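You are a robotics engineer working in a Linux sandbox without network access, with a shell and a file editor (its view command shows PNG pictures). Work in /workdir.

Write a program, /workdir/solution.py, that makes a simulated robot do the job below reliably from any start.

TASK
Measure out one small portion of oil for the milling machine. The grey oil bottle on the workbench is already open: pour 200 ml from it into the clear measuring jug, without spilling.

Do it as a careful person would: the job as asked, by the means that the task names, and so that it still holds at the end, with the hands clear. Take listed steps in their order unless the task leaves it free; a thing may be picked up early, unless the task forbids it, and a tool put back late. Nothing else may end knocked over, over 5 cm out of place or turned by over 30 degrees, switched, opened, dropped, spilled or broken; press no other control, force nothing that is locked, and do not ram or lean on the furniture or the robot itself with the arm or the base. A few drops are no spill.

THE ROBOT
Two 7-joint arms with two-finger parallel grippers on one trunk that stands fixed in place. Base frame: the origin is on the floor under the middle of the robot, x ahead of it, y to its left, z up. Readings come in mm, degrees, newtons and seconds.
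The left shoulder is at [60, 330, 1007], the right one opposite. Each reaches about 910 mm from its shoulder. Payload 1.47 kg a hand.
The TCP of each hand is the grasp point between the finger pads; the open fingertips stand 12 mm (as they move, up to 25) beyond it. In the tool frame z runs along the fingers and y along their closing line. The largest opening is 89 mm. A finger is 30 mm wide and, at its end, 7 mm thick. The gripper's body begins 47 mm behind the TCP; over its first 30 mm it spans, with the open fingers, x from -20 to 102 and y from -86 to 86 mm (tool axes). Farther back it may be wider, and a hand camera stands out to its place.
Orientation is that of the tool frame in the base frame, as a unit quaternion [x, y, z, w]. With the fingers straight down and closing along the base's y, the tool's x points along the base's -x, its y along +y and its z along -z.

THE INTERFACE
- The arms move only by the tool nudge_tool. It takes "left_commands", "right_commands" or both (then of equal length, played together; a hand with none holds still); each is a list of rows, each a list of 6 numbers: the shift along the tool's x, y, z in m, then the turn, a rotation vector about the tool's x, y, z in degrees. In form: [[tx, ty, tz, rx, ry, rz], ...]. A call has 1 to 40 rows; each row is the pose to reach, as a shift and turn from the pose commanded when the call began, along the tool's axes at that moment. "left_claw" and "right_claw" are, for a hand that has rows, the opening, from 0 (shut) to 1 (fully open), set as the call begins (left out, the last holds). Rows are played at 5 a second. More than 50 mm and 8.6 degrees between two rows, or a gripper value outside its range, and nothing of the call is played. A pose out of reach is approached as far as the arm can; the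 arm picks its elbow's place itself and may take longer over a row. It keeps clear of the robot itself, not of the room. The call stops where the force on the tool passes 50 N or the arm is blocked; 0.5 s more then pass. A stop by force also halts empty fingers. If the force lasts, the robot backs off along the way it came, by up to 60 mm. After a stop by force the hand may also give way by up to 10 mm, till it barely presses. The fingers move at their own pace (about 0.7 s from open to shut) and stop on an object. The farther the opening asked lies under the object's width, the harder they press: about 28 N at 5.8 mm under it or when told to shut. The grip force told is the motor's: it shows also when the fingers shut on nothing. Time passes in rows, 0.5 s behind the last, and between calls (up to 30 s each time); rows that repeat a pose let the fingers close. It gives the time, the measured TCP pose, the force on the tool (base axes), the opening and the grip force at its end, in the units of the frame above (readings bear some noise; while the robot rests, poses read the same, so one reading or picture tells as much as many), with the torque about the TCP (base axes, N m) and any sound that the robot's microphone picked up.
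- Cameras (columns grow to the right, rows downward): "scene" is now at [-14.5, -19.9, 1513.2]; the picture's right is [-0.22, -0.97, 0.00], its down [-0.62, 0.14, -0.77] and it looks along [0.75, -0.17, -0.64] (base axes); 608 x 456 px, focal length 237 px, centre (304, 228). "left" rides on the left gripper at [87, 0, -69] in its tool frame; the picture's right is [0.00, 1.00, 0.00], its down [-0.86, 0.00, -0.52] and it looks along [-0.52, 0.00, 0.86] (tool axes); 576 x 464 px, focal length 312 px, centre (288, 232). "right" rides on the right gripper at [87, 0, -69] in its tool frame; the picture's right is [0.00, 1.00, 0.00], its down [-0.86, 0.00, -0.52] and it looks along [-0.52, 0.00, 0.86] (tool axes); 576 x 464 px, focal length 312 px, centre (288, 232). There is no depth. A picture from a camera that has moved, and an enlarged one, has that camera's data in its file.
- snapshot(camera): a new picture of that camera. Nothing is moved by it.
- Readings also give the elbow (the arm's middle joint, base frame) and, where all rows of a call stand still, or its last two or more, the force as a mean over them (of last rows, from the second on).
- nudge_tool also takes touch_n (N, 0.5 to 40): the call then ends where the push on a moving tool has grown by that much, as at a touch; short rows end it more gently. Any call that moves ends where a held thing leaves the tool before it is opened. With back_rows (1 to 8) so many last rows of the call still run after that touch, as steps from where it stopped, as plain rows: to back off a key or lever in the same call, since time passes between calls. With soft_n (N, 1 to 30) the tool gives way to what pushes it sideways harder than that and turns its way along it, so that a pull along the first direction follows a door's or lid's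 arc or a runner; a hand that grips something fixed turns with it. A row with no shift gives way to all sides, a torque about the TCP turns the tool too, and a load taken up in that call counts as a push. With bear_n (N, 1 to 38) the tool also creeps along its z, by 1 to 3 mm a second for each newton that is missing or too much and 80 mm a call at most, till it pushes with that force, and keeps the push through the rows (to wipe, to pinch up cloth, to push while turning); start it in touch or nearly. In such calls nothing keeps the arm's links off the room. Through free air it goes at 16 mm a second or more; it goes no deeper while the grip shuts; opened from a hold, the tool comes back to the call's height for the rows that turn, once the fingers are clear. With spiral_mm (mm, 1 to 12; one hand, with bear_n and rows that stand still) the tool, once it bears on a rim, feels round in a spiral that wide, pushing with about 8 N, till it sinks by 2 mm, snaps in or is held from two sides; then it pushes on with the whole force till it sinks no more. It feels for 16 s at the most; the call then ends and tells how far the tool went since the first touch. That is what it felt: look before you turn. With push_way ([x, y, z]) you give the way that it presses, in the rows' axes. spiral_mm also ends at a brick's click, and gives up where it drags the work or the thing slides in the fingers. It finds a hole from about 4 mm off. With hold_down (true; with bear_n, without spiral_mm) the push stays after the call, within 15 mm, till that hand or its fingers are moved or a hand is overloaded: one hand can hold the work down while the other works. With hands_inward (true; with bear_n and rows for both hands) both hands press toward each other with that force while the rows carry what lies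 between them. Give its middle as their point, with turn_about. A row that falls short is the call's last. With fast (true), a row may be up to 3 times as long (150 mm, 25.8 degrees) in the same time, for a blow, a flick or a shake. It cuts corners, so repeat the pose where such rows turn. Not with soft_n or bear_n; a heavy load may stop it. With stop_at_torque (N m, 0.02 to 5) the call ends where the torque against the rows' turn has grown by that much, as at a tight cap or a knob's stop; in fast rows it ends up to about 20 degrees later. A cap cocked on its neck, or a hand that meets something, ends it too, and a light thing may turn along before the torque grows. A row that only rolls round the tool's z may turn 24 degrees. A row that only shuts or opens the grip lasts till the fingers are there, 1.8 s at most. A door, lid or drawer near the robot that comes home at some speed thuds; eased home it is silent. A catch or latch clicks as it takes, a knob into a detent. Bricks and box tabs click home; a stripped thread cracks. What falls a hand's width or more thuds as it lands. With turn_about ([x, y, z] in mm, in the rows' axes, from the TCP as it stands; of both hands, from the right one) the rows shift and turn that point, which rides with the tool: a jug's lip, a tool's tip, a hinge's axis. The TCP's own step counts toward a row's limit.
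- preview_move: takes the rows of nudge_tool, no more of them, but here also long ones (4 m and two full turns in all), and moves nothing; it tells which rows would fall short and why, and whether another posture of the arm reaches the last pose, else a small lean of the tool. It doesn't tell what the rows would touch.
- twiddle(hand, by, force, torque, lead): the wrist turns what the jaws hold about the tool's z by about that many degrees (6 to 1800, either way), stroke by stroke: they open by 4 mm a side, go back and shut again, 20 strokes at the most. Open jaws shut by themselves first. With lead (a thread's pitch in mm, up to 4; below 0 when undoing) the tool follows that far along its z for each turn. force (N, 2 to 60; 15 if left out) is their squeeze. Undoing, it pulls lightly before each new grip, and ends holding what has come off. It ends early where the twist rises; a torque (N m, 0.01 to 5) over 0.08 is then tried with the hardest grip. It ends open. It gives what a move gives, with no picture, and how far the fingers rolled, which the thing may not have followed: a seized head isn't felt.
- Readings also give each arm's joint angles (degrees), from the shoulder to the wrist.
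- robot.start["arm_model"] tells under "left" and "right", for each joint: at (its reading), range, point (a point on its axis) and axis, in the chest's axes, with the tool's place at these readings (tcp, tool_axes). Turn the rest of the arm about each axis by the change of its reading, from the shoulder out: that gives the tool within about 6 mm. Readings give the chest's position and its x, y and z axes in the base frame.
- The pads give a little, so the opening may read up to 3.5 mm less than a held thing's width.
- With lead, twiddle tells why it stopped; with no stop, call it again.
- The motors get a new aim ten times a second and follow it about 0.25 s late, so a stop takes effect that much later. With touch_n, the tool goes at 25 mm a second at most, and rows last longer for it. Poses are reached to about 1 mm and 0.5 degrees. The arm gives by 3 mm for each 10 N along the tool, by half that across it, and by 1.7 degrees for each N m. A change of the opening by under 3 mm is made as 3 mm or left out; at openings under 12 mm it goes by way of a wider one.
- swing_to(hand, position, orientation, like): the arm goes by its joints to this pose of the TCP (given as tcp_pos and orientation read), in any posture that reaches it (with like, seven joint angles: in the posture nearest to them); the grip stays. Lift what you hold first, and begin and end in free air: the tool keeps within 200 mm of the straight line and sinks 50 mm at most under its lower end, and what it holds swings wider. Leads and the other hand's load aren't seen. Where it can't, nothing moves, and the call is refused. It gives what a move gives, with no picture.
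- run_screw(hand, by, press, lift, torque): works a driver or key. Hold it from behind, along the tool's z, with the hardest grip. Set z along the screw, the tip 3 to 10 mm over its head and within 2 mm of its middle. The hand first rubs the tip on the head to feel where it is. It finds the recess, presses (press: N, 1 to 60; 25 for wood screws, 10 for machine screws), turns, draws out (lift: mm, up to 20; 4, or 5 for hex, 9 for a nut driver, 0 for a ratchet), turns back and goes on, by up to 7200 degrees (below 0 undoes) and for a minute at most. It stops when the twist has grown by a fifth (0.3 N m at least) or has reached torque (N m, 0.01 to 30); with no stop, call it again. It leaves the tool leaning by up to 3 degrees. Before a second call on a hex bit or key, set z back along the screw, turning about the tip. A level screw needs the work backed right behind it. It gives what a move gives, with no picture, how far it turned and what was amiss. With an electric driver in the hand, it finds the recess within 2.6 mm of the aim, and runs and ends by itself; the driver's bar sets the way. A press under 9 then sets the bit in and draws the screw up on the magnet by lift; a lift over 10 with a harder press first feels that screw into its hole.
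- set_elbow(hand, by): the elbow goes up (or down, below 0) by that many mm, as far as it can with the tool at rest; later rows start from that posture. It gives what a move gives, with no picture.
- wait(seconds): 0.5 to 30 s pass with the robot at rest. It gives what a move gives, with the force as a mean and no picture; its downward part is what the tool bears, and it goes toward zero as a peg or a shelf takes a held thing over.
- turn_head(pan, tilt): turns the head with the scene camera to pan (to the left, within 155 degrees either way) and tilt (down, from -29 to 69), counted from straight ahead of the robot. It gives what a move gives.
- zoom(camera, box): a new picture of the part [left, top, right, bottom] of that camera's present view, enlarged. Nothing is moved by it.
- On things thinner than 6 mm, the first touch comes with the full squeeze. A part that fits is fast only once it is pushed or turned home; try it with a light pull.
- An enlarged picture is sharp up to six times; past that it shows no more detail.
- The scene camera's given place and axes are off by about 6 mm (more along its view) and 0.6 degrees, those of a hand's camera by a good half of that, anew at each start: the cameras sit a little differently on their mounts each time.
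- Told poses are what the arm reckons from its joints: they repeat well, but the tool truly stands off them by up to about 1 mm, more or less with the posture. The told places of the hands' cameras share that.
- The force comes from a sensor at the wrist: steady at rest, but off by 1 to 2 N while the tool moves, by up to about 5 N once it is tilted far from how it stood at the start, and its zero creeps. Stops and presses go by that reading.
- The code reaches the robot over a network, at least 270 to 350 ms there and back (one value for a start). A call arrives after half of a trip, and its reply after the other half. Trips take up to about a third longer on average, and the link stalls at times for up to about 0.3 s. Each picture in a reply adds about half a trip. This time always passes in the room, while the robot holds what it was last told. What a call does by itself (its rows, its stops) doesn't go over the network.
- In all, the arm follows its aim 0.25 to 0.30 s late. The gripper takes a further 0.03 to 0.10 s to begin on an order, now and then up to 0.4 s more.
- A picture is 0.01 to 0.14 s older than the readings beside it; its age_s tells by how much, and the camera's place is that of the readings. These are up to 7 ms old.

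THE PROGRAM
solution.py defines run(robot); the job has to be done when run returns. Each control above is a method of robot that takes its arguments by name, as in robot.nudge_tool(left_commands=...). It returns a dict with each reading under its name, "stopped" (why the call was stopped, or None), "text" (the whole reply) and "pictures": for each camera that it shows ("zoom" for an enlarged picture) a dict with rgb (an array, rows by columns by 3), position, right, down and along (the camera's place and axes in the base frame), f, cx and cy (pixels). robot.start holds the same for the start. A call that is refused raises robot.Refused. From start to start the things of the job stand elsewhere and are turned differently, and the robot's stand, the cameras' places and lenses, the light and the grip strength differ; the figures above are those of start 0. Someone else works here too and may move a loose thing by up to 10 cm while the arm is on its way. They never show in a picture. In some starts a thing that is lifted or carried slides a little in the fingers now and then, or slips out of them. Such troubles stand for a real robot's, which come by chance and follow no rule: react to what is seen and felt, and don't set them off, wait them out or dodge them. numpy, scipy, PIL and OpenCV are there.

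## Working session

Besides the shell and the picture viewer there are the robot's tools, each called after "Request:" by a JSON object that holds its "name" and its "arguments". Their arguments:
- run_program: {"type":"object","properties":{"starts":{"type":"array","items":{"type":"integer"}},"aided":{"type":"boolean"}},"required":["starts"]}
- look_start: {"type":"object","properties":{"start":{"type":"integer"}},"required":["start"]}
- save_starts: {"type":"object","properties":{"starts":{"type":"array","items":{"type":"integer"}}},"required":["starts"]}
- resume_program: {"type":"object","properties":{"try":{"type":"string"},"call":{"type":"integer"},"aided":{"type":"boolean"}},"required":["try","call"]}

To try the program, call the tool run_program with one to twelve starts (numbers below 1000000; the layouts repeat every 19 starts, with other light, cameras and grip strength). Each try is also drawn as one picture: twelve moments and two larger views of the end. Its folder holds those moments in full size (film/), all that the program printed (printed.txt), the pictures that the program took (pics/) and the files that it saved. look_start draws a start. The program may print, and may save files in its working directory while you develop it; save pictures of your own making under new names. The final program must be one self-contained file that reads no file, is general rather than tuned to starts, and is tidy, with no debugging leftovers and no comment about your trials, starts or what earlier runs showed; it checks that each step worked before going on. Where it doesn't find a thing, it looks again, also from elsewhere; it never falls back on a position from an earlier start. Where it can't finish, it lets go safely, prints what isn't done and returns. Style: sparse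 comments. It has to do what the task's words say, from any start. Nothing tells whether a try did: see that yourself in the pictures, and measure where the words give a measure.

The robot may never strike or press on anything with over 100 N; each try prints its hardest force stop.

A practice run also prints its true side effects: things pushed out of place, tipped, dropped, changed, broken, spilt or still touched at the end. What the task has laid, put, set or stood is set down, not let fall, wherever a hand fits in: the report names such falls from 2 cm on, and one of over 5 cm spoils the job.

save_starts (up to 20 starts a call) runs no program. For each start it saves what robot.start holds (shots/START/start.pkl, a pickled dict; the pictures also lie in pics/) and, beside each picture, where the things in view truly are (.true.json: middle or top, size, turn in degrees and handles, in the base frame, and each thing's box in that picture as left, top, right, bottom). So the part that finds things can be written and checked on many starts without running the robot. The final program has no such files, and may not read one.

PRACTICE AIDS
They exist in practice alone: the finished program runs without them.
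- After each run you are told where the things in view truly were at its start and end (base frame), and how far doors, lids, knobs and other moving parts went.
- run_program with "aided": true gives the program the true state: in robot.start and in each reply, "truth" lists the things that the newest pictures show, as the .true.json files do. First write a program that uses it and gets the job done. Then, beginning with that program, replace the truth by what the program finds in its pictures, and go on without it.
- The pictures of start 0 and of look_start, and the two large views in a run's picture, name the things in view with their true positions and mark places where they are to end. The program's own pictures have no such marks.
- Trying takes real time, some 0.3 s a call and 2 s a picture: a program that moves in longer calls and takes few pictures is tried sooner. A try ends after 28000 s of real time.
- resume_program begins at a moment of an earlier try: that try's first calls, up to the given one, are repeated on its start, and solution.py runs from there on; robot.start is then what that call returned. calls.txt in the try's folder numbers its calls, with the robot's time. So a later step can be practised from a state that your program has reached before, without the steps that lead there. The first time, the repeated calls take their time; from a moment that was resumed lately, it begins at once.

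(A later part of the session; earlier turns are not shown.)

```bash
cd /workdir/dev; cat p5_arm.py p6_plan.py
```

```text
# ---------------------------------------------------------------- the arms

# Spheres (x, y, z, radius) around the hand in its tool frame, and around the bottle.
HAND_BALLS = np.array([[0, 0, -250, 48], [0, 0, -200, 44], [0, 0, -150, 50], [0, 20, -100, 42], [0, -20, -100, 42],
                       [45, 0, -100, 22], [87, 0, -69, 25], [0, 62, -55, 26], [0, -62, -55, 26],
                       [0, 52, -22, 18], [0, -52, -22, 18], [0, 44, 2, 15], [0, -44, 2, 15]], float)
BOTTLE_BALLS = np.array([[x, 0, z, 31] for x in (-30, 0, 30) for z in (27, 65, 100, 135)]
                        + [[0, 0, 170, 28], [0, 0, 205, 18]], float)


class Chain:
    """Kinematics of one arm, for many postures at once."""

    def __init__(self, start, hand):
        model = start["arm_model"][hand]
        chest = pose(np.array(start["chest axes"], float).T, start["chest position"])
        self.at = np.array(model["at"], float)
        self.low, self.high = np.array(model["range"], float).T
        self.point = placed(chest, np.array(model["point"], float))
        self.axis = unit(np.array(model["axis"], float) @ chest[:3, :3].T)
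        self.tool = chest @ pose(Rot.from_matrix(np.array(model["tool_axes"], float).T).as_matrix(), model["tcp"])
        self.cross = np.array([np.cross(np.eye(3), a) for a in self.axis])

    def forward(self, q):
        """Tool poses, and a point and the axis of each joint."""
        turn = np.radians(q - self.at)[..., None, None]
        steps = np.eye(3) + np.sin(turn) * self.cross + (1 - np.cos(turn)) * (self.cross @ self.cross)
        R, t = np.tile(np.eye(3), (len(q), 1, 1)), np.zeros((len(q), 3))
        P, A = np.zeros((2, len(q), 7, 3))
        for i in range(7):
            P[:, i], A[:, i] = R @ self.point[i] + t, R @ self.axis[i]
            R = R @ steps[:, i]
            t = P[:, i] - R @ self.point[i]
        return pose(R, t) @ self.tool, P, A

    def solve(self, goal, q, steps, moving=np.ones(7)):
        """Damped inverse kinematics from the postures q; gives postures and their misses in mm."""
        for left in range(steps, -1, -1):
            T, P, A = self.forward(q)
            turn = Rot.from_matrix(goal[..., :3, :3] @ T[:, :3, :3].swapaxes(1, 2)).as_rotvec()
            e = np.c_[goal[..., :3, 3] - T[:, :3, 3], 200 * turn]
            if not left:
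                return q, np.linalg.norm(e, axis=1)
            J = np.concatenate([np.cross(A, T[:, None, :3, 3] - P), 200 * A], axis=2) * moving[:, None]
            dq = np.degrees(J @ np.linalg.solve(J.swapaxes(1, 2) @ J + 150 * np.eye(6), e[..., None]))[..., 0]
            dq /= np.maximum(1, np.abs(dq).max(axis=1, keepdims=True) / 15)
            q = np.clip(q + dq, self.low + 4, self.high - 4)

    def elbow_up(self, goals, seeds):
        """A posture for each goal from each seed, with the third joint held."""
        wrist = goals[:, :3, 3] - 250 * goals[:, :3, 2] - self.point[1]
        q = seeds + np.degrees(np.arctan2(wrist[:, 1], wrist[:, 0]))[:, None] * np.eye(7)[0]
        return self.solve(goals, q, 16, 1 - np.eye(7)[2])[0]

    def follow(self, paths, q):
        """The postures in which the arm tracks each path, and by how much it misses the poses."""
        track = [(np.broadcast_to(q, (len(paths), 7)), None)]
        for goal in paths.swapaxes(0, 1):
            track.append(self.solve(goal, track[-1][0], 3))
        return [np.stack(part, axis=1) for part in zip(*track[1:])]

    def balls(self, q, holding=False):
        """Centres and radii of spheres that cover the arm and hand."""
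        T, P, A = self.forward(q.reshape(-1, 7))
        elbow, wrist, hinge, knuckle = P[:, 3], P[:, 5], A[:, 3], A[:, 5]
        fore = A[:, 4] * np.sign(np.sum(A[:, 4] * (wrist - elbow), axis=1))[:, None]
        arm = [(0.6 * P[:, 2] + 0.4 * P[:, 1] + 30 * A[:, 1], 70), (elbow - 10 * hinge, 55), (elbow + 68 * hinge, 55),
               (wrist - 260 * fore + 45 * hinge, 58), (wrist - 180 * fore, 50),
               (wrist - 95 * fore + 35 * knuckle, 50), (wrist + 55 * knuckle, 48), (wrist, 48)]
        hand = HAND_BALLS[:, :3] * [1, 0.8 if holding else 1, 1]
        centres = np.concatenate([np.stack([c for c, _ in arm], axis=1), placed(T, hand)], axis=1)
        return centres.reshape(q.shape[:-1] + (-1, 3)), np.r_[[r for _, r in arm], HAND_BALLS[:, 3]]


def blend(A, B, s):
    """Poses at the shares s of the straight way from A to B; A and B may be stacks."""
    A, B = np.broadcast_arrays(A[..., None, :, :], B[..., None, :, :])
    turn = Rot.from_matrix((A[..., :3, :3].swapaxes(-1, -2) @ B[..., :3, :3]).reshape(-1, 3, 3)).as_rotvec()
    turn = turn.reshape(A.shape[:-2] + (3,)) * s[:, None]
    R = Rot.from_rotvec(turn.reshape(-1, 3)).as_matrix().reshape(turn.shape + (3,))
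    return pose(A[..., :3, :3] @ R, A[..., :3, 3] + (B - A)[..., :3, 3] * s[:, None])


def shares(count):
    return np.arange(1, count + 1) / count


def eased(count):
    s = shares(count)
    return s - 0.8 * np.sin(2 * np.pi * s) / (2 * np.pi)


def line(A, B, mm, deg=6.0):
    far, turn = gap(A, B)
    return blend(A, B, shares(max(1, int(np.ceil(max(far / mm, turn / deg))))))


def curves(A, B, bends, s):
    """Ways from A to B, bent by offsets (x, y, z, heading) of two control points."""
    off = np.c_[3 * s * (1 - s) ** 2, 3 * s ** 2 * (1 - s)] @ bends
    straight = blend(A, B, s)
    turn = rot(UP, off[..., 3].ravel()).reshape(off.shape[:-1] + (3, 3))
    return pose(turn @ straight[:, :3, :3], straight[:, :3, 3] + off[..., :3])


class Arm:
    def __init__(self, robot, name):
        self.robot, self.name = robot, name
        self.chain = Chain(robot.start, name)
        self.note(robot.start)
        self.T, self.failed = self.at, []

    def note(self, reply):
        def told(key):
            return reply[f"{self.name}_{key}"]

        self.at = pose(Rot.from_quat(told("orientation")).as_matrix(), told("tcp_pos"))
        self.q, self.width = np.array(told("joint angles"), float), told("grip_width")
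        self.force = np.array(reply.get(f"{self.name}_mean force") or told("wrist_force"), float)
        self.time, self.stopped = reply["time"], reply.get("stopped")

    def rows(self, path):
        steps = np.linalg.inv(self.T) @ path
        return np.c_[steps[:, :3, 3] / 1000, np.degrees(Rot.from_matrix(steps[:, :3, :3]).as_rotvec())].tolist()

    def play(self, path, claw=None, **options):
        """Goes through the poses; False where it was stopped or fell short."""
        if claw is not None:
            options[f"{self.name}_claw"] = claw
        for first in range(0, len(path), 40):
            part = np.asarray(path[first:first + 40])
            self.note(self.robot.nudge_tool(**{f"{self.name}_commands": self.rows(part)}, **options))
            far, turn = gap(part[-1], self.at)
            if self.stopped or far > 8 or turn > 3:
                self.T = self.at
                return False
            self.T = part[-1]
        return True

    def go(self, path, **options):
        if not self.play(path, **options):
            raise Setback(f"the {self.name} arm was held up ({self.stopped or 'out of reach'})")

    def swing(self, T, like):
        self.note(self.robot.swing_to(hand=self.name, position=T[:3, 3].tolist(), like=list(map(float, like)),
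                                      orientation=Rot.from_matrix(T[:3, :3]).as_quat().tolist()))
        self.T = T if gap(T, self.at)[0] < 5 else self.at
        if self.stopped:
            raise Setback(f"the {self.name} arm was held up ({self.stopped})")

    def grip(self, claw):
        self.play([self.T] * 5, claw=claw)

    def rest(self, seconds):
        self.note(self.robot.wait(seconds=seconds))


# ---------------------------------------------------------------- planning

LIFT = 22.0
# An arm that is nearly straight falls short of its aim.
ELBOW_BEND = np.array([0, 0, 0, 28, 0, 0, 0])
SEEDS = np.array([[-swivel, 15, swivel, 110, *wrist] for swivel in (0, -35, 35)
                  for wrist in ((0, 10, 0), (80, 60, -80), (-80, 60, 80), (80, -50, -80), (-80, -50, 80))], float)


class Grasp:
    """A way to hold the bottle: tool poses in the bottle's frame."""

    def __init__(self, heading, pitch, by_neck=False):
        R, p = aim(heading, pitch), np.radians(pitch)
        if by_neck:
            tcp = (198 + 15 * np.cos(p) + 23 * np.sin(p)) * UP - 10 * np.cos(p) * flat(heading)
        else:
            tcp = 90 * UP - (24 + 0.6 * max(pitch - 15, 0)) * flat(heading)
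        self.tool, self.heading, self.by_neck = pose(R, tcp), heading, by_neck
        self.before = shifted(self.tool, -(80 if by_neck else 110) * R[:, 2])
        self.above = shifted(self.before, (40 if by_neck else 130) * UP)
        self.way_in = np.r_[[self.above], blend(self.above, self.before, shares(3)), blend(self.before, self.tool, shares(4))]
        self.width = 35 if by_neck else 57
        self.facing = standing(np.zeros(3), heading)
        self.cost = 250 if by_neck else 2 * abs(pitch - 15)


SIDE_GRASPS = [Grasp(heading, pitch) for heading in (0, 180) for pitch in (15, 5, 25)]
NECK_GRASPS = [Grasp(heading, pitch, True) for heading in range(0, 360, 30) for pitch in (30, 50)]


def pouring(jug, heading, tilt):
    """The bottle's pose at a tilt: from upright on the jug's left to its lip over the jug's middle."""
    way, rim = flat(heading - 90), jug[:3, 3] + JUG_HEIGHT * jug[:3, 2]
    R = rot(UP, heading) @ rot([1, 0, 0], tilt)
    if tilt >= 45:
        lip = rim - 12 * way + np.interp(tilt, [45, 55, 65, 75, 88], [157, 128, 96, 66, 38]) * UP
        return pose(R, lip - R @ LIP)
    over, s = pouring(jug, heading, 45) @ [0, 0, 110, 1], tilt / 45
    beside = jug[:3, 3] - 160 * way + (110 + LIFT + 2) * UP
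    return pose(R, beside + (over[:3] - beside) * [s ** 1.7, s ** 1.7, s ** 0.8] - 110 * R[:, 2])


class Planner:
    def __init__(self, arms, room, eye):
        self.arms, self.room, self.eye = arms, room, eye
        self.random = np.random.default_rng(0)

    def clearance(self, arm, q, bottle=None, holding=False):
        """The least gap between the arm and anything else."""
        P, radii = arm.chain.balls(q, holding)
        other = self.arms["left" if arm.name == "right" else "right"]
        gaps = [self.room.off_things(P), self.room.off_furniture(P)]
        gaps += [np.linalg.norm(P - c, axis=-1) - r - 15 for c, r in list(zip(*other.chain.balls(other.q)))[4::2]]
        if bottle is not None:
            gaps.append(off_bottle(bottle, P))
        gaps = np.min(gaps, axis=0) - radii
        trunk = np.hypot(P[..., 0], np.maximum(np.abs(P[..., 1]) - 330, 0)) - 130 - radii
        return np.minimum(gaps.min(axis=-1), trunk[..., 6:].min(axis=-1))

    def room_for(self, bottles):
        return (self.room.off_things(placed(bottles, BOTTLE_BALLS[:, :3])) - BOTTLE_BALLS[:, 3]).min(axis=-1)

    def gaps(self, arm, paths, postures, held):
        gaps = self.clearance(arm, postures, holding=held is not None)
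        return gaps if held is None else np.minimum(gaps, self.room_for(paths @ held))

    def rate(self, arm, paths, q, held=None, least=8.0):
        """A cost for each path (infinite where it can't be taken) and the postures along it."""
        postures, miss = arm.chain.follow(paths, q)
        gaps = self.gaps(arm, paths, postures, held)
        slack = np.minimum(postures - arm.chain.low - ELBOW_BEND, arm.chain.high - postures).min(axis=(1, 2))
        tight = np.maximum(45 - gaps, 0) ** 2
        cost = 0.3 * (tight.mean(axis=1) + tight.max(axis=1)) + np.maximum(25 - slack, 0) ** 2 + 60 * miss.max(axis=1)
        cost += 0.15 * np.abs(np.diff(postures, axis=1)).sum(axis=(1, 2))
        return np.where((gaps.min(axis=1) < least) | (miss.max(axis=1) > 4), np.inf, cost), postures

    def carried_to(self, arm, start, goals, q):
        return arm.chain.follow(blend(start, goals, shares(14)), q)[0][:, -1]

    def swing_way(self, arm, like, bottle):
        """Postures to swing through, the last being like; the first is left out where the way is free."""
        via = (arm.q + like) / 2 + self.random.normal(0, 22, (150, 7)) * (np.arange(150) > 0)[:, None]
        s = shares(12)[:, None]
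        ways = np.concatenate([arm.q + s * (via - arm.q)[:, None], via[:, None] + s * (like - via)[:, None]], axis=1)
        gaps = self.clearance(arm, ways, bottle)
        enough = min(40, self.clearance(arm, np.array([arm.q, like]), bottle).min() - 8)
        cost = 10 * np.maximum(enough - gaps.min(axis=1), 0) + 0.3 * np.abs(via - via[0]).sum(axis=1)
        cost[np.any((via < arm.chain.low + 5) | (via > arm.chain.high - 5), axis=1) & (np.arange(150) > 0)] = np.inf
        k = cost.argmin()
        if gaps[k].min() < min(enough, 15):
            raise Setback(f"the {arm.name} arm finds no free way")
        return [via[k], like] if k else [like]

    def route(self, arm, goal, held):
        """Legs of poses that take the bottle to the tool's goal, low and over bare bench."""
        ends = np.array([arm.T, goal])
        least = min(0, self.gaps(arm, ends, np.r_[[arm.q], self.carried_to(arm, arm.T, ends[1:], arm.q)], held).min() - 3)
        best, cost = np.zeros((2, 4)), np.inf
        for size in (1, 1, 0.5, 0.25):
            bends = best + self.random.normal(0, [130, 130, 70, 30], (130, 2, 4)) * (size if cost < np.inf else 1.3)
            bends[:3] = best, np.zeros((2, 4)), [[0, 0, 300, 0]] * 2
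            bends[..., 2] = np.maximum(bends[..., 2], 0)
            paths = curves(arm.T, goal, bends, eased(22))
            foot = (paths @ held)[..., :3, 3]
            costs = self.rate(arm, paths, arm.q, held, least)[0] + 2.5 * foot[..., 2].max(axis=1)
            costs += 6 * np.maximum(self.room.front + 35 - foot[..., 0], 0).max(axis=1)
            costs += 4 * np.maximum(45 - self.room.off_edge(foot), 0).mean(axis=1)
            costs += 0.3 * np.linalg.norm(np.diff(foot, axis=1), axis=2).sum(axis=1)
            best, cost = bends[costs.argmin()], costs.min()
        if cost == np.inf:
            raise Setback("there is no free way for the bottle")
        s = np.linspace(0, 1, 61)
        fine = curves(arm.T, goal, best[None], s)[0]
        rows = np.r_[0, np.cumsum([np.max(np.divide(gap(a, b), (18, 3.5))) + 1e-6 for a, b in zip(fine, fine[1:])])]
        count = int(rows[-1] / 11) + 1
        leg = eased(int(rows[-1] / count) + 2)
        return [curves(arm.T, goal, best[None], np.interp((k + leg) * rows[-1] / count, rows, s))[0] @ held
                for k in range(count)]

    def rate_grasps(self, arm, bottles, grasps, seeds):
        """Costs for taking hold of standing bottles, and the postures on the way in."""
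        paths = bottles[..., None, :, :] @ np.array([g.way_in for g in grasps])
        cost, postures = self.rate(arm, paths, arm.chain.elbow_up(paths[:, 0], seeds))
        cost += sum(300 * (np.abs(postures[:, 0] - q).max(axis=1) < 12) for q in arm.failed)
        return cost + [g.cost for g in grasps] + 0.15 * np.abs(postures[:, 0] - arm.q).sum(axis=1), postures

    def holds(self, arm, bottle, grasps, count):
        """The best ways to take the bottle, as cost, grasp and postures."""
        grasps = [g for g in grasps for _ in SEEDS]
        cost, postures = self.rate_grasps(arm, bottle, grasps, np.resize(SEEDS, (len(grasps), 7)))
        chosen = []
        for k in np.argsort(cost)[:np.isfinite(cost).sum()]:
            if len(chosen) < count and all(np.abs(postures[k, 0] - p[0]).max() > 12 for _, _, p in chosen):
                chosen.append((cost[k], grasps[k], postures[k]))
        return chosen

    def hiding(self, arm, postures):
        """How far the arm reaches into the head's view of the jug."""
        P, radii = arm.chain.balls(postures)
        sight = unit(self.room.jug[:3, 3] + 30 * UP - self.eye)
        return np.maximum(60 + radii - np.linalg.norm(np.cross(P - self.eye, sight), axis=-1), 0).max(axis=-1)

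    def rate_pours(self, arm, tool, held, q):
        """The cost and heading of the best pour for a bottle that is held like this."""
        headings = np.arange(-60, 11, 10)
        jug = self.room.jug
        paths = np.array([[pouring(jug, h, tilt) for tilt in range(0, 106, 7)] for h in headings]) @ np.linalg.inv(held)
        cost, postures = self.rate(arm, paths, self.carried_to(arm, tool, paths[:, 0], q), held, least=0)
        cost += self.hiding(arm, postures[:, 8:]).max(axis=1) ** 2 + 2 * np.abs(headings + 25)
        return cost.min(), headings[cost.argmin()]

    def pouring_hold(self, bottle):
        """The side grasp and posture with which the left hand can take the bottle and pour, or None."""
        arm, options = self.arms["left"], [(np.inf,)]
        for cost, grasp, postures in self.holds(arm, bottle, SIDE_GRASPS, 20):
            if cost < 600:
                held = np.linalg.inv(grasp.tool) @ grasp.facing
                cost += self.rate_pours(arm, bottle @ grasp.tool, held, postures[-1])[0]
                cost += 1.5 * self.hiding(arm, postures[-1])
                options += [(cost, grasp, postures[0])] * int(cost < 1500)
        return min(options, key=lambda option: option[0])[1:] or None

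    def free_spots(self, near):
        """Poses on the bare bench where the left hand can take the bottle, with their costs."""
        room = self.room
        feet = grid(np.arange(room.front + 75, room.front + 330, 30), np.arange(-400, 450, 30), room.level).reshape(-1, 3)
        spots = np.concatenate([standing(feet, yaw) for yaw in (-55, -35, -15, 5)])
        bare = room.off_edge(placed(spots, BOTTLE_BALLS[:9:4, :3])).min(axis=1)
        apart = self.room_for(spots)
        keep = (bare > 42) & (apart > 25)
        if not keep.any():
            raise Setback("there is no free spot on the bench")
        spots = spots[keep]
        cost = self.rate_grasps(self.arms["left"], spots, SIDE_GRASPS[:1] * len(spots), SEEDS[0])[0]
        cost += 0.4 * np.linalg.norm(spots[:, :3, 3] - near[:3, 3], axis=1) + 4 * np.maximum(70 - apart[keep], 0)
        order = np.argsort(cost)[:40]
        return spots[order], cost[order]

    def landing(self, arm, grasp, spot):
        """The spot, or the nearest place to it where the held bottle can stand and the hand get away."""
        offsets = grid(np.arange(-140, 141, 20), np.arange(-140, 141, 20), 0).reshape(-1, 3)
        around = shifted(spot, offsets[np.argsort(np.linalg.norm(offsets, axis=1))])
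        bare = self.room.off_edge(placed(around, BOTTLE_BALLS[:9:4, :3])).min(axis=1) > 35
        for spots in (spot[None], around[bare]):
            if len(spots):
                paths = spots[:, None] @ grasp.way_in[::-1]
                cost = self.rate(arm, paths, self.carried_to(arm, arm.T, paths[:, 0], arm.q), least=0)[0]
                free = np.isfinite(cost) & (self.room_for(spots) > 5)
                if free.any():
                    return spots[free.argmax()]
        return spot

    def transfer(self, bottle, spots, costs):
        """The arm, grasp, posture and spot for standing the bottle elsewhere."""
        spots = np.concatenate([spots, spots @ standing(np.zeros(3), 180)])
        costs = np.tile(costs, 2) + np.abs(wrap(yaw_of(spots) - yaw_of(bottle)))
        options = [(np.inf,)]
        for arm in self.arms.values():
            for cost, grasp, postures in self.holds(arm, bottle, SIDE_GRASPS, 4) + self.holds(arm, bottle, NECK_GRASPS, 8):
                q = self.carried_to(arm, bottle @ grasp.tool, spots @ grasp.tool, postures[-1])
                total = cost + costs + self.rate(arm, spots[:, None] @ grasp.way_in[::-1], q)[0]
                options.append((total.min(), arm, grasp, postures[0], spots[total.argmin()]))
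        best = min(options, key=lambda option: option[0])
        if best[0] == np.inf:
            raise Setback("neither hand can move the bottle")
        return best[1:]
```

```bash
cd /workdir/dev; cat p7_job.py
```

```text
# ---------------------------------------------------------------- the oil

# What the bottle can hold at each tilt.
TILTS = np.array([50, 60, 65, 70, 73, 76, 79, 91, 96, 105])
CAPACITY_ML = np.array([990, 950, 920, 874, 835, 778, 687, 142, -30, -200])
# The stream weakens by a factor of e for each FADE_ML that has left, and runs on for a while after the stop.
FADE_ML, AFTERFLOW_S = 110.0, 0.85
# How much more than is missing the tilt has to release, for the pour to take about POUR_S.
MISSING_ML, SURPLUS_ML, POUR_S = (10, 30, 80, 200), (0, 25, 50, 90), 4.7
# The oil's colour fades out this far under the edge of its surface.
PALE_EDGE = 0.6


def tilt_keeping(ml):
    return float(np.interp(-ml, -CAPACITY_ML, TILTS))


def seconds_left(before, volumes, every):
    """How long the stream needs to reach the target, from evenly timed readings."""
    start, goal, y = (np.exp(np.divide(ml, FADE_ML)) for ml in (before, TARGET_ML, volumes[-6:]))
    t = every * (np.arange(len(y)) - (len(y) - 1) / 2)
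    rate = max((t @ y + 0.3 * (goal - start) / POUR_S) / (t @ t + 0.3), 0.01)
    return (goal - y.mean()) / rate - t[-1]


def oil_in(jug, view):
    """The volume in the jug, from the far edge of the oil's surface; a puddle counts as a little."""
    away = jug[:3, 3] - view.eye
    arc = np.degrees(np.arctan2(away[1], away[0])) + np.linspace(-55, 55, 45)
    z = np.arange(-2, 70, 0.25)
    wall = jug[:3, 3] + jug_wall(arc, z[:, None], 3.0) + z[:, None, None] * (jug[:3, 2] - UP)
    blue = view.sample(view.log[..., 2], wall)
    step = ndimage.gaussian_filter1d(np.median(blue[8:] - blue[:-8], axis=1), 1.5)
    k = 1 + step[1:-1].argmax()
    floor = placed(jug, jug_wall(np.arange(0, 360, 10), 4.0, np.arange(10, 50, 5)[:, None]))
    puddle = 30 * (view.sample(view.tint, floor)[..., 1] - view.wood[1] > 0.15).mean()
    if step[k] < 0.15:
        return puddle
    return max(puddle, np.interp(z[k + 4] + 0.25 * peak(step[k - 1:k + 2]) + PALE_EDGE, MARK_HEIGHTS, MARK_ML))


# ---------------------------------------------------------------- the job

HOME = {"right": (pose(aim(10, 35), [480, -400, 1250]), [5, -40, 0, 130, 0, 40, 0]),
        "left": (pose(aim(-10, 35), [480, 320, 1250]), [12, -40, 0, 130, 0, 40, 0])}
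POURING_ATTEMPTS, ATTEMPTS = 11, 14


class JugMoved(Setback):
    pass


class Hold:
    """The bottle in a hand; between the pads it may slip down, slip outward and pitch."""

    def __init__(self, arm, grasp):
        self.arm, self.grasp, self.slip = arm, grasp, np.zeros(3)
        self.held = np.linalg.inv(grasp.tool)

    def bottle(self):
        return self.arm.at @ self.held

    def tilt(self):
        return np.degrees(np.arccos(min(self.bottle()[2, 2], 1)))

    def insecure(self):
        return np.any(np.abs(self.slip) > [8 if self.grasp.by_neck else 36, 16, 14])

    def helds(self, slips):
        down, out, pitch = slips.T
        slides = pose(np.eye(3), np.outer(out, flat(self.grasp.heading)) - np.outer(down, UP))
        return pose(rot([0, 1, 0], pitch), np.zeros(3)) @ np.linalg.inv(self.grasp.tool) @ slides

    def match(self, views, slips, band):
        bottles, aside = self.arm.at @ self.helds(slips), 1.5 * band * self.arm.at[:3, 1]
        each = [np.max([edge_strength(v, shifted(bottles, k * aside), band) for k in (-1, 0, 1)], axis=0) for v in views]
        return np.mean(each, axis=0) - 0.015 * np.sqrt(np.abs(slips - self.slip) @ [1, 2, 3])

    def track(self, views):
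        coarse = [lattice([down], range(-4, 25, 4), range(-18, 19, 3)) for down in range(0, 100, 4)]
        scores = np.concatenate([self.match(views, slips, 2) for slips in coarse])
        seeds = np.r_[[self.slip], np.concatenate(coarse)[np.argsort(-scores)[:3]]]
        fine = seeds[:, None] + lattice(range(-4, 5), range(-3, 4), range(-2, 3))
        scores = np.concatenate([self.match(views, slips, 1.1) for slips in fine])
        if scores.max() > 0.38:
            self.slip = np.concatenate(fine)[scores.argmax()]
            self.held = self.helds(self.slip[None])[0]

    def move(self, bottles, **options):
        self.arm.go(bottles @ np.linalg.inv(self.held), **options)


class Eyes:
    def __init__(self, robot, arms):
        self.robot, self.arms = robot, arms
        self.mounts, self.wood, self.latest = {}, {}, {}

    def view(self, pic, camera):
        view = View(pic, camera, self.mounts.get(camera, np.zeros(6)), self.wood.get(camera))
        for arm in self.arms.values():
            if arm.name != camera:
                view.hide(*arm.chain.balls(arm.q, arm.width < 70))
        return view

    def snap(self, camera):
        self.latest[camera] = self.view(self.robot.snapshot(camera=camera)["pictures"][camera], camera)
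        return self.latest[camera]

    def zoom(self, at, half, camera="scene"):
        """An enlarged view of what lies within about half mm of a point."""
        whole = self.latest[camera]
        size = np.array(whole.rgb.shape[1::-1])
        box = size * np.clip(2 * half * whole.scale(at) / size[1], 1 / 6, 1)
        corner = np.clip(whole.pixel(at) - box / 2, 0, size - box)
        reply = self.robot.zoom(camera=camera, box=np.r_[corner, corner + box].round().astype(int).tolist())
        return self.view(reply["pictures"]["zoom"], camera)

    def tune(self, views, others):
        """Calibrates the cameras on the views, corrects the others as well, and gives the bench's height."""
        level, self.mounts = calibrate(views, 880.0)
        for v in views + others:
            v.seat(self.mounts[v.camera])
        self.wood = {v.camera: wood_tint(v, level) for v in views}
        for v in views + others:
            v.wood = self.wood[v.camera]
        return level


class Job:
    def __init__(self, robot):
        self.robot = robot
        self.arms = {name: Arm(robot, name) for name in HOME}
        self.eyes = Eyes(robot, self.arms)
        self.room = self.plan = self.bottle = self.origin = None
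        self.hold = self.reach = self.spout = None
        self.content = self.marks = None
        self.tilt, self.poured, self.look_s = 0.0, 0.0, 0.5
        self.measured = self.tidy = False

    # ------------------------------------------------------------ looking

    def hover(self, ahead, inward):
        """Moves both hands to an offset from their resting places."""
        goals = {arm: shifted(HOME[arm.name][0], [ahead, side * dy, 0])
                 for arm, side, dy in zip(self.arms.values(), (1, -1), inward)}
        count = int(max(gap(arm.T, T)[0] for arm, T in goals.items()) / 45) + 1
        reply = self.robot.nudge_tool(**{f"{arm.name}_commands": arm.rows(blend(arm.T, T, shares(count)))
                                         for arm, T in goals.items()})
        for arm, T in goals.items():
            arm.note(reply)
            arm.T = arm.at if arm.stopped else T
        if reply["stopped"]:
            raise Setback(f"the arms were held up ({reply['stopped']})")

    def seek_jug(self, first, level, bottle):
        def views():
            yield first
            for y in (300, -350):
                yield self.eyes.zoom(np.array([720, y, level]), 330)
            for name in ("left", "right"):
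                yield self.eyes.snap(name)

        for view in views():
            for guess in jug_guesses(view, level, 3):
                jug = find_jug(self.eyes.zoom(guess[:3, 3] + 70 * UP, 125, view.camera), level, guess)
                if jug is not None:
                    return jug
        if self.room and off_bottle(bottle, np.linspace(first.eye, self.room.jug[:3, 3] + 60 * UP, 60)).min() < 50:
            return self.room.jug  # Behind the bottle for now; it is looked at again before any oil runs.
        raise Setback("the jug isn't seen")

    def survey(self, attempt):
        """Finds the bench, the bottle, the jug and all that is in the way; each attempt looks from elsewhere."""
        eyes, aside = self.eyes, (0, 1, -1)[attempt % 3]
        hands = []
        for ahead, inward in ((0, (0, 60)), (70, (0, 60)), (70, (200, 230)), (0, (200, 230))):
            self.hover(ahead, np.array(inward) + [30 * aside, -30 * aside])
            hands.append([eyes.snap(name) for name in self.arms])
        self.hover(0, (0, 0))
        self.robot.turn_head(pan=-3 + 6 * aside, tilt=38)
        head = eyes.snap("scene")
        middle = eyes.zoom(np.array([720, -20 + 50 * aside, 930]), 330)
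        close = [] if self.bottle is None else [self.bottle_view()]
        views = [middle, *hands[0], *hands[2]]
        level = eyes.tune(views, [head, *hands[1], *hands[3], *close])
        bottle = find_bottle(views + close, level)
        if bottle is None:
            raise Setback("no standing bottle is seen")
        clouds = [stereo(a, b, level) for first, second in ((0, 1), (3, 2)) for a, b in zip(hands[first], hands[second])]
        room = Room(clouds, views + [head], level, bottle, self.seek_jug(middle, level, bottle))
        if bottle[0, 3] < room.front - 10:
            raise Setback("no bottle is seen on the bench")
        self.room, self.plan, self.bottle = room, Planner(self.arms, room, head.eye), bottle

    def bottle_view(self):
        return self.eyes.zoom(self.bottle[:3, 3] + 110 * UP, 200)

    def watch_bottle(self, arm, refine=True):
        """Checks that the bottle still stands where it was seen."""
        views = [self.eyes.snap(arm.name), self.bottle_view()]
        T, share = fit_bottle(views, self.bottle, (10, 10, 0, 0, 0, 10))
        far, turn = gap(T, self.bottle)
        if share < 0.3 or far > 12 or turn > 10:
            found = find_bottle(views, self.room.level, self.bottle)
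            self.bottle = self.bottle if found is None else found
            raise Setback("the bottle isn't where it was")
        if refine:
            self.bottle = T

    def jug_view(self):
        return self.eyes.zoom(self.room.jug[:3, 3] + 110 * UP, 125)

    def watch_jug(self):
        """Checks that the jug stands where it was seen; gives the picture, or None where the jug is hidden."""
        room, view = self.room, self.jug_view()
        T, match = fit_jug(view, room.jug, room.level)
        if match < 0.5:
            T = find_jug(self.eyes.zoom(room.jug[:3, 3] + 70 * UP, 200), room.level, room.jug)
        if T is not None and gap(T, room.jug)[0] > (8 if match > 0.7 else 20):
            room.jug = T
            raise JugMoved("the jug has been moved")
        if match > 0.78:
            room.jug = T
        return view if match > 0.7 else None

    def watch_hold(self):
        hold = self.hold
        hold.track([self.eyes.zoom(placed(hold.bottle(), LIP[None])[0] - 60 * UP, 150), self.eyes.snap(hold.arm.name)])

    # ------------------------------------------------------------ handling

    def swing(self, arm, T, like):
        *via, like = self.plan.swing_way(arm, like, self.bottle) if self.plan else [like]
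        for q in via:
            arm.swing(arm.chain.forward(q[None])[0][0], q)
        arm.swing(T, like)

    def park(self, arm):
        T, like = HOME[arm.name]
        like = arm.chain.solve(T, np.array([like], float), 20)[0][0]
        if gap(arm.T, T)[0] > 3 or np.abs(arm.q - like).max() > 30:
            self.swing(arm, T, like)

    def take(self, arm, grasp, posture):
        arm.failed.append(posture)  # Until the fingers have closed on the bottle.
        self.swing(arm, self.bottle @ grasp.above, posture)
        self.reach = arm, grasp, self.bottle
        for stage, mm in ((grasp.before, 35), (grasp.way_in[-3], 35), (grasp.tool, 14)):
            self.watch_bottle(arm)
            arm.go(line(arm.T, self.bottle @ stage, mm))
        self.watch_bottle(arm, refine=False)
        arm.rest(0.8)
        unladen = arm.force[2]
        arm.grip(0)
        if abs(arm.width - grasp.width) > 6:
            raise Setback("the fingers didn't close on the bottle")
        arm.failed.pop()
        self.origin = self.bottle if self.origin is None else self.origin
        self.hold = Hold(arm, grasp)
        self.hold.move(line(self.bottle, shifted(self.bottle, LIFT * UP), 5))
        arm.rest(1.2)
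        if unladen - arm.force[2] < 1.5:
            self.set_down()
            raise Setback("the bottle didn't come up")
        self.check_hold()

    def check_hold(self):
        """Follows the bottle's slips; after a long one, stands it on the bench so that it is taken afresh."""
        self.watch_hold()
        x, _, z = self.hold.bottle()[:3, 3] - self.room.level * UP
        if z > 7 and not self.hold.insecure():
            return
        if self.spout and self.tilt > 0:
            self.tip(0, 4)
            self.watch_hold()
        elif z > LIFT + 15 or x < self.room.front + 30:
            return
        self.set_down()
        raise Setback("the bottle has slipped in the fingers")

    def carry(self, bottle):
        hold = self.hold
        self.spout = None
        for leg in self.plan.route(hold.arm, bottle @ np.linalg.inv(hold.held), hold.held):
            hold.move(leg)
            self.check_hold()
            self.watch_jug()

    def set_down(self):
        """Lowers the bottle until it stands, lets go and withdraws."""
        hold, arm = self.hold, self.hold.arm
        now = hold.bottle()
        spot = standing([now[0, 3], now[1, 3], self.room.level], yaw_of(now))
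        arm.play(line(arm.T, shifted(spot, -16 * UP) @ np.linalg.inv(hold.held), 1.2), touch_n=3)
        if not arm.stopped:
            raise Setback("the bottle didn't meet the bench")
        self.bottle = spot
        self.let_go()

    def put_down(self, spot):
        arm = self.hold.arm
        self.carry(shifted(self.plan.landing(arm, self.hold.grasp, spot), LIFT * UP))
        self.set_down()
        self.watch_bottle(arm)
        self.park(arm)

    def let_go(self):
        """Opens the hand and takes it out the way it went in."""
        if self.hold:
            arm, grasp = self.hold.arm, self.hold.grasp
            upright = rot(UP, yaw_of(self.hold.bottle()))
            self.reach = arm, grasp, pose(upright, arm.T[:3, 3] - upright @ grasp.tool[:3, 3])
        arm, grasp, bottle = self.reach
        self.hold = self.reach = self.spout = None
        arm.grip(1)
        way = bottle @ grasp.way_in
        nearest = int(np.argmin([gap(T, arm.T)[0] for T in way]))
        arm.play(line(arm.T, way[min(nearest, 3)], 30))
        arm.go(line(arm.T, shifted(arm.T, (way[0, 2, 3] - arm.T[2, 3]) * UP), 30))

    def move_bottle(self, spots, costs):
        arm, grasp, posture, spot = self.plan.transfer(self.bottle, spots, costs)
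        self.take(arm, grasp, posture)
        self.watch_jug()
        self.put_down(spot)

    # ------------------------------------------------------------ pouring

    def tip(self, tilt, step):
        """Tilts the bottle over the jug, by at most step degrees a row."""
        tilts = self.tilt + (tilt - self.tilt) * shares(int(abs(tilt - self.tilt) / step) + 1)
        self.hold.move(np.array([pouring(*self.spout, t) for t in tilts]) @ self.hold.grasp.facing)
        self.tilt = tilt

    def right_bottle(self):
        """Tilts the bottle back, from wherever the pour stands, until no oil can run."""
        self.tilt = self.hold.tilt()
        if self.spout and self.tilt > 46:
            self.tip(45, 5)

    def bring_to_jug(self):
        hold = self.hold
        self.watch_jug()
        cost, heading = self.plan.rate_pours(hold.arm, hold.arm.T, hold.held @ hold.grasp.facing, hold.arm.q)
        if cost == np.inf:
            raise Setback("the jug can't be reached with this hold")
        self.carry(pouring(self.room.jug, heading, 0) @ hold.grasp.facing)
        self.spout, self.tilt = (self.room.jug, heading), 0.0
        self.tip(45, 3.5)
        self.check_hold()
        view = self.watch_jug()
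        if view is None:
            raise Setback("the jug is hidden")
        self.marks, self.poured = scale_score(view, self.room.jug[None])[0], oil_in(self.room.jug, view)

    def read(self):
        """The volume in the jug, whose marks must show about as clearly as they did."""
        view = self.jug_view()
        if scale_score(view, self.room.jug[None])[0] < 0.55 * self.marks:
            raise JugMoved("the jug isn't under the bottle")
        self.poured = oil_in(self.room.jug, view)
        return self.poured

    def gauge(self):
        """Tilts in small steps until the first drops land, which tells how full the bottle is."""
        times = []
        for kept in range(850, 200, -30):
            self.tip(tilt_keeping(kept), 2.5)
            times.append(self.hold.arm.time)
            if self.read() > 3:
                self.content = np.interp(self.hold.tilt(), TILTS, CAPACITY_ML) + min(4 * (self.poured - 5), 130)
                if len(times) > 2:
                    self.look_s = 0.55 * (np.median(np.diff(times)) - 0.7)
                return
        raise Setback("no oil comes")

    def dose(self):
        """Pours briskly, since a cloth at the jug draws oil for as long as it runs, and stops in time."""
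        kept = self.content - TARGET_ML - np.interp(TARGET_ML - self.poured, MISSING_ML, SURPLUS_ML)
        for _ in range(4):
            before, volumes, left = self.poured, [], POUR_S
            self.tip(tilt_keeping(kept), 2.5)
            while len(volumes) < 4 or (len(volumes) < 14 and left < POUR_S + 0.8):
                volumes.append(self.read())
                left = seconds_left(before, volumes, self.look_s)
                spare = left - self.look_s - AFTERFLOW_S
                if spare < self.look_s or volumes[-1] > TARGET_ML - 8:
                    time.sleep(np.clip(spare, 0, self.look_s))
                    self.tip(self.tilt - 24, 6.1)
                    self.hold.arm.rest(3)
                    self.read()
                    return
            kept -= np.clip(FADE_ML * np.log(left / POUR_S), 10, 60)
        raise Setback("too little oil comes")

    def pour(self):
        for _ in range(5):
            try:
                if self.spout is None:
                    self.bring_to_jug()
                if self.content is None:
                    self.gauge()
                if self.poured < TARGET_ML - 14:
                    self.dose()
            except JugMoved:
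                self.right_bottle()
                self.spout = None
                continue
            if self.poured >= TARGET_ML - 14:
                self.measured = True
                for tilt in (45, 0):
                    self.tip(tilt, 4)
                    self.check_hold()
                return
        raise Setback("the portion isn't measured out yet")

    # ------------------------------------------------------------ the whole

    def clear(self):
        """Puts down what is held and takes the hands away."""
        if self.hold:
            self.hold.arm.rest(1)
            if self.hold.arm.width > self.hold.grasp.width - 8:
                self.right_bottle()
                self.watch_hold()
                self.put_down(self.bottle)
        if self.hold or self.reach:
            self.let_go()
        for arm in self.arms.values():
            self.park(arm)

    def work(self, attempt):
        self.clear()
        self.survey(attempt)
        if not self.measured and attempt < POURING_ATTEMPTS:
            hold = self.plan.pouring_hold(self.bottle)
            if hold is None:
                self.move_bottle(*self.plan.free_spots(self.bottle))
                hold = self.plan.pouring_hold(self.bottle)
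            if hold is None:
                raise Setback("the bottle can't be held for pouring")
            self.take(self.arms["left"], *hold)
            self.pour()
            self.put_down(self.bottle)
        if gap(self.bottle, self.origin)[0] > 20 or abs(wrap(yaw_of(self.bottle) - yaw_of(self.origin), 180)) > 15:
            if self.plan.room_for(self.origin) > 5:
                self.move_bottle(self.origin[None], np.zeros(1))
        self.tidy = True

    def give_up(self):
        """Stands the bottle on the bench, where it came from or else where it is."""
        for step in (self.clear, self.clear, lambda: self.hold and self.set_down(), self.clear):
            try:
                step()
            except (Setback, self.robot.Refused):
                pass

    def report(self):
        if not self.measured:
            print(f"Not done: only about {self.poured:.0f} ml of oil are in the jug.")
        elif self.poured > TARGET_ML + 15:
            print(f"Not done well: about {self.poured:.0f} ml of oil are in the jug, which is too much.")
        else:
            print(f"Done: about {self.poured:.0f} ml of oil are in the jug.")
        if self.origin is not None and not self.tidy:
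            print("Not done: the bottle may not be back in its place.")


def run(robot):
    job = Job(robot)
    for attempt in range(ATTEMPTS):
        try:
            job.work(attempt)
            break
        except (Setback, robot.Refused) as trouble:
            print(f"Setback: {trouble}.")
    else:
        job.give_up()
    job.report()
```

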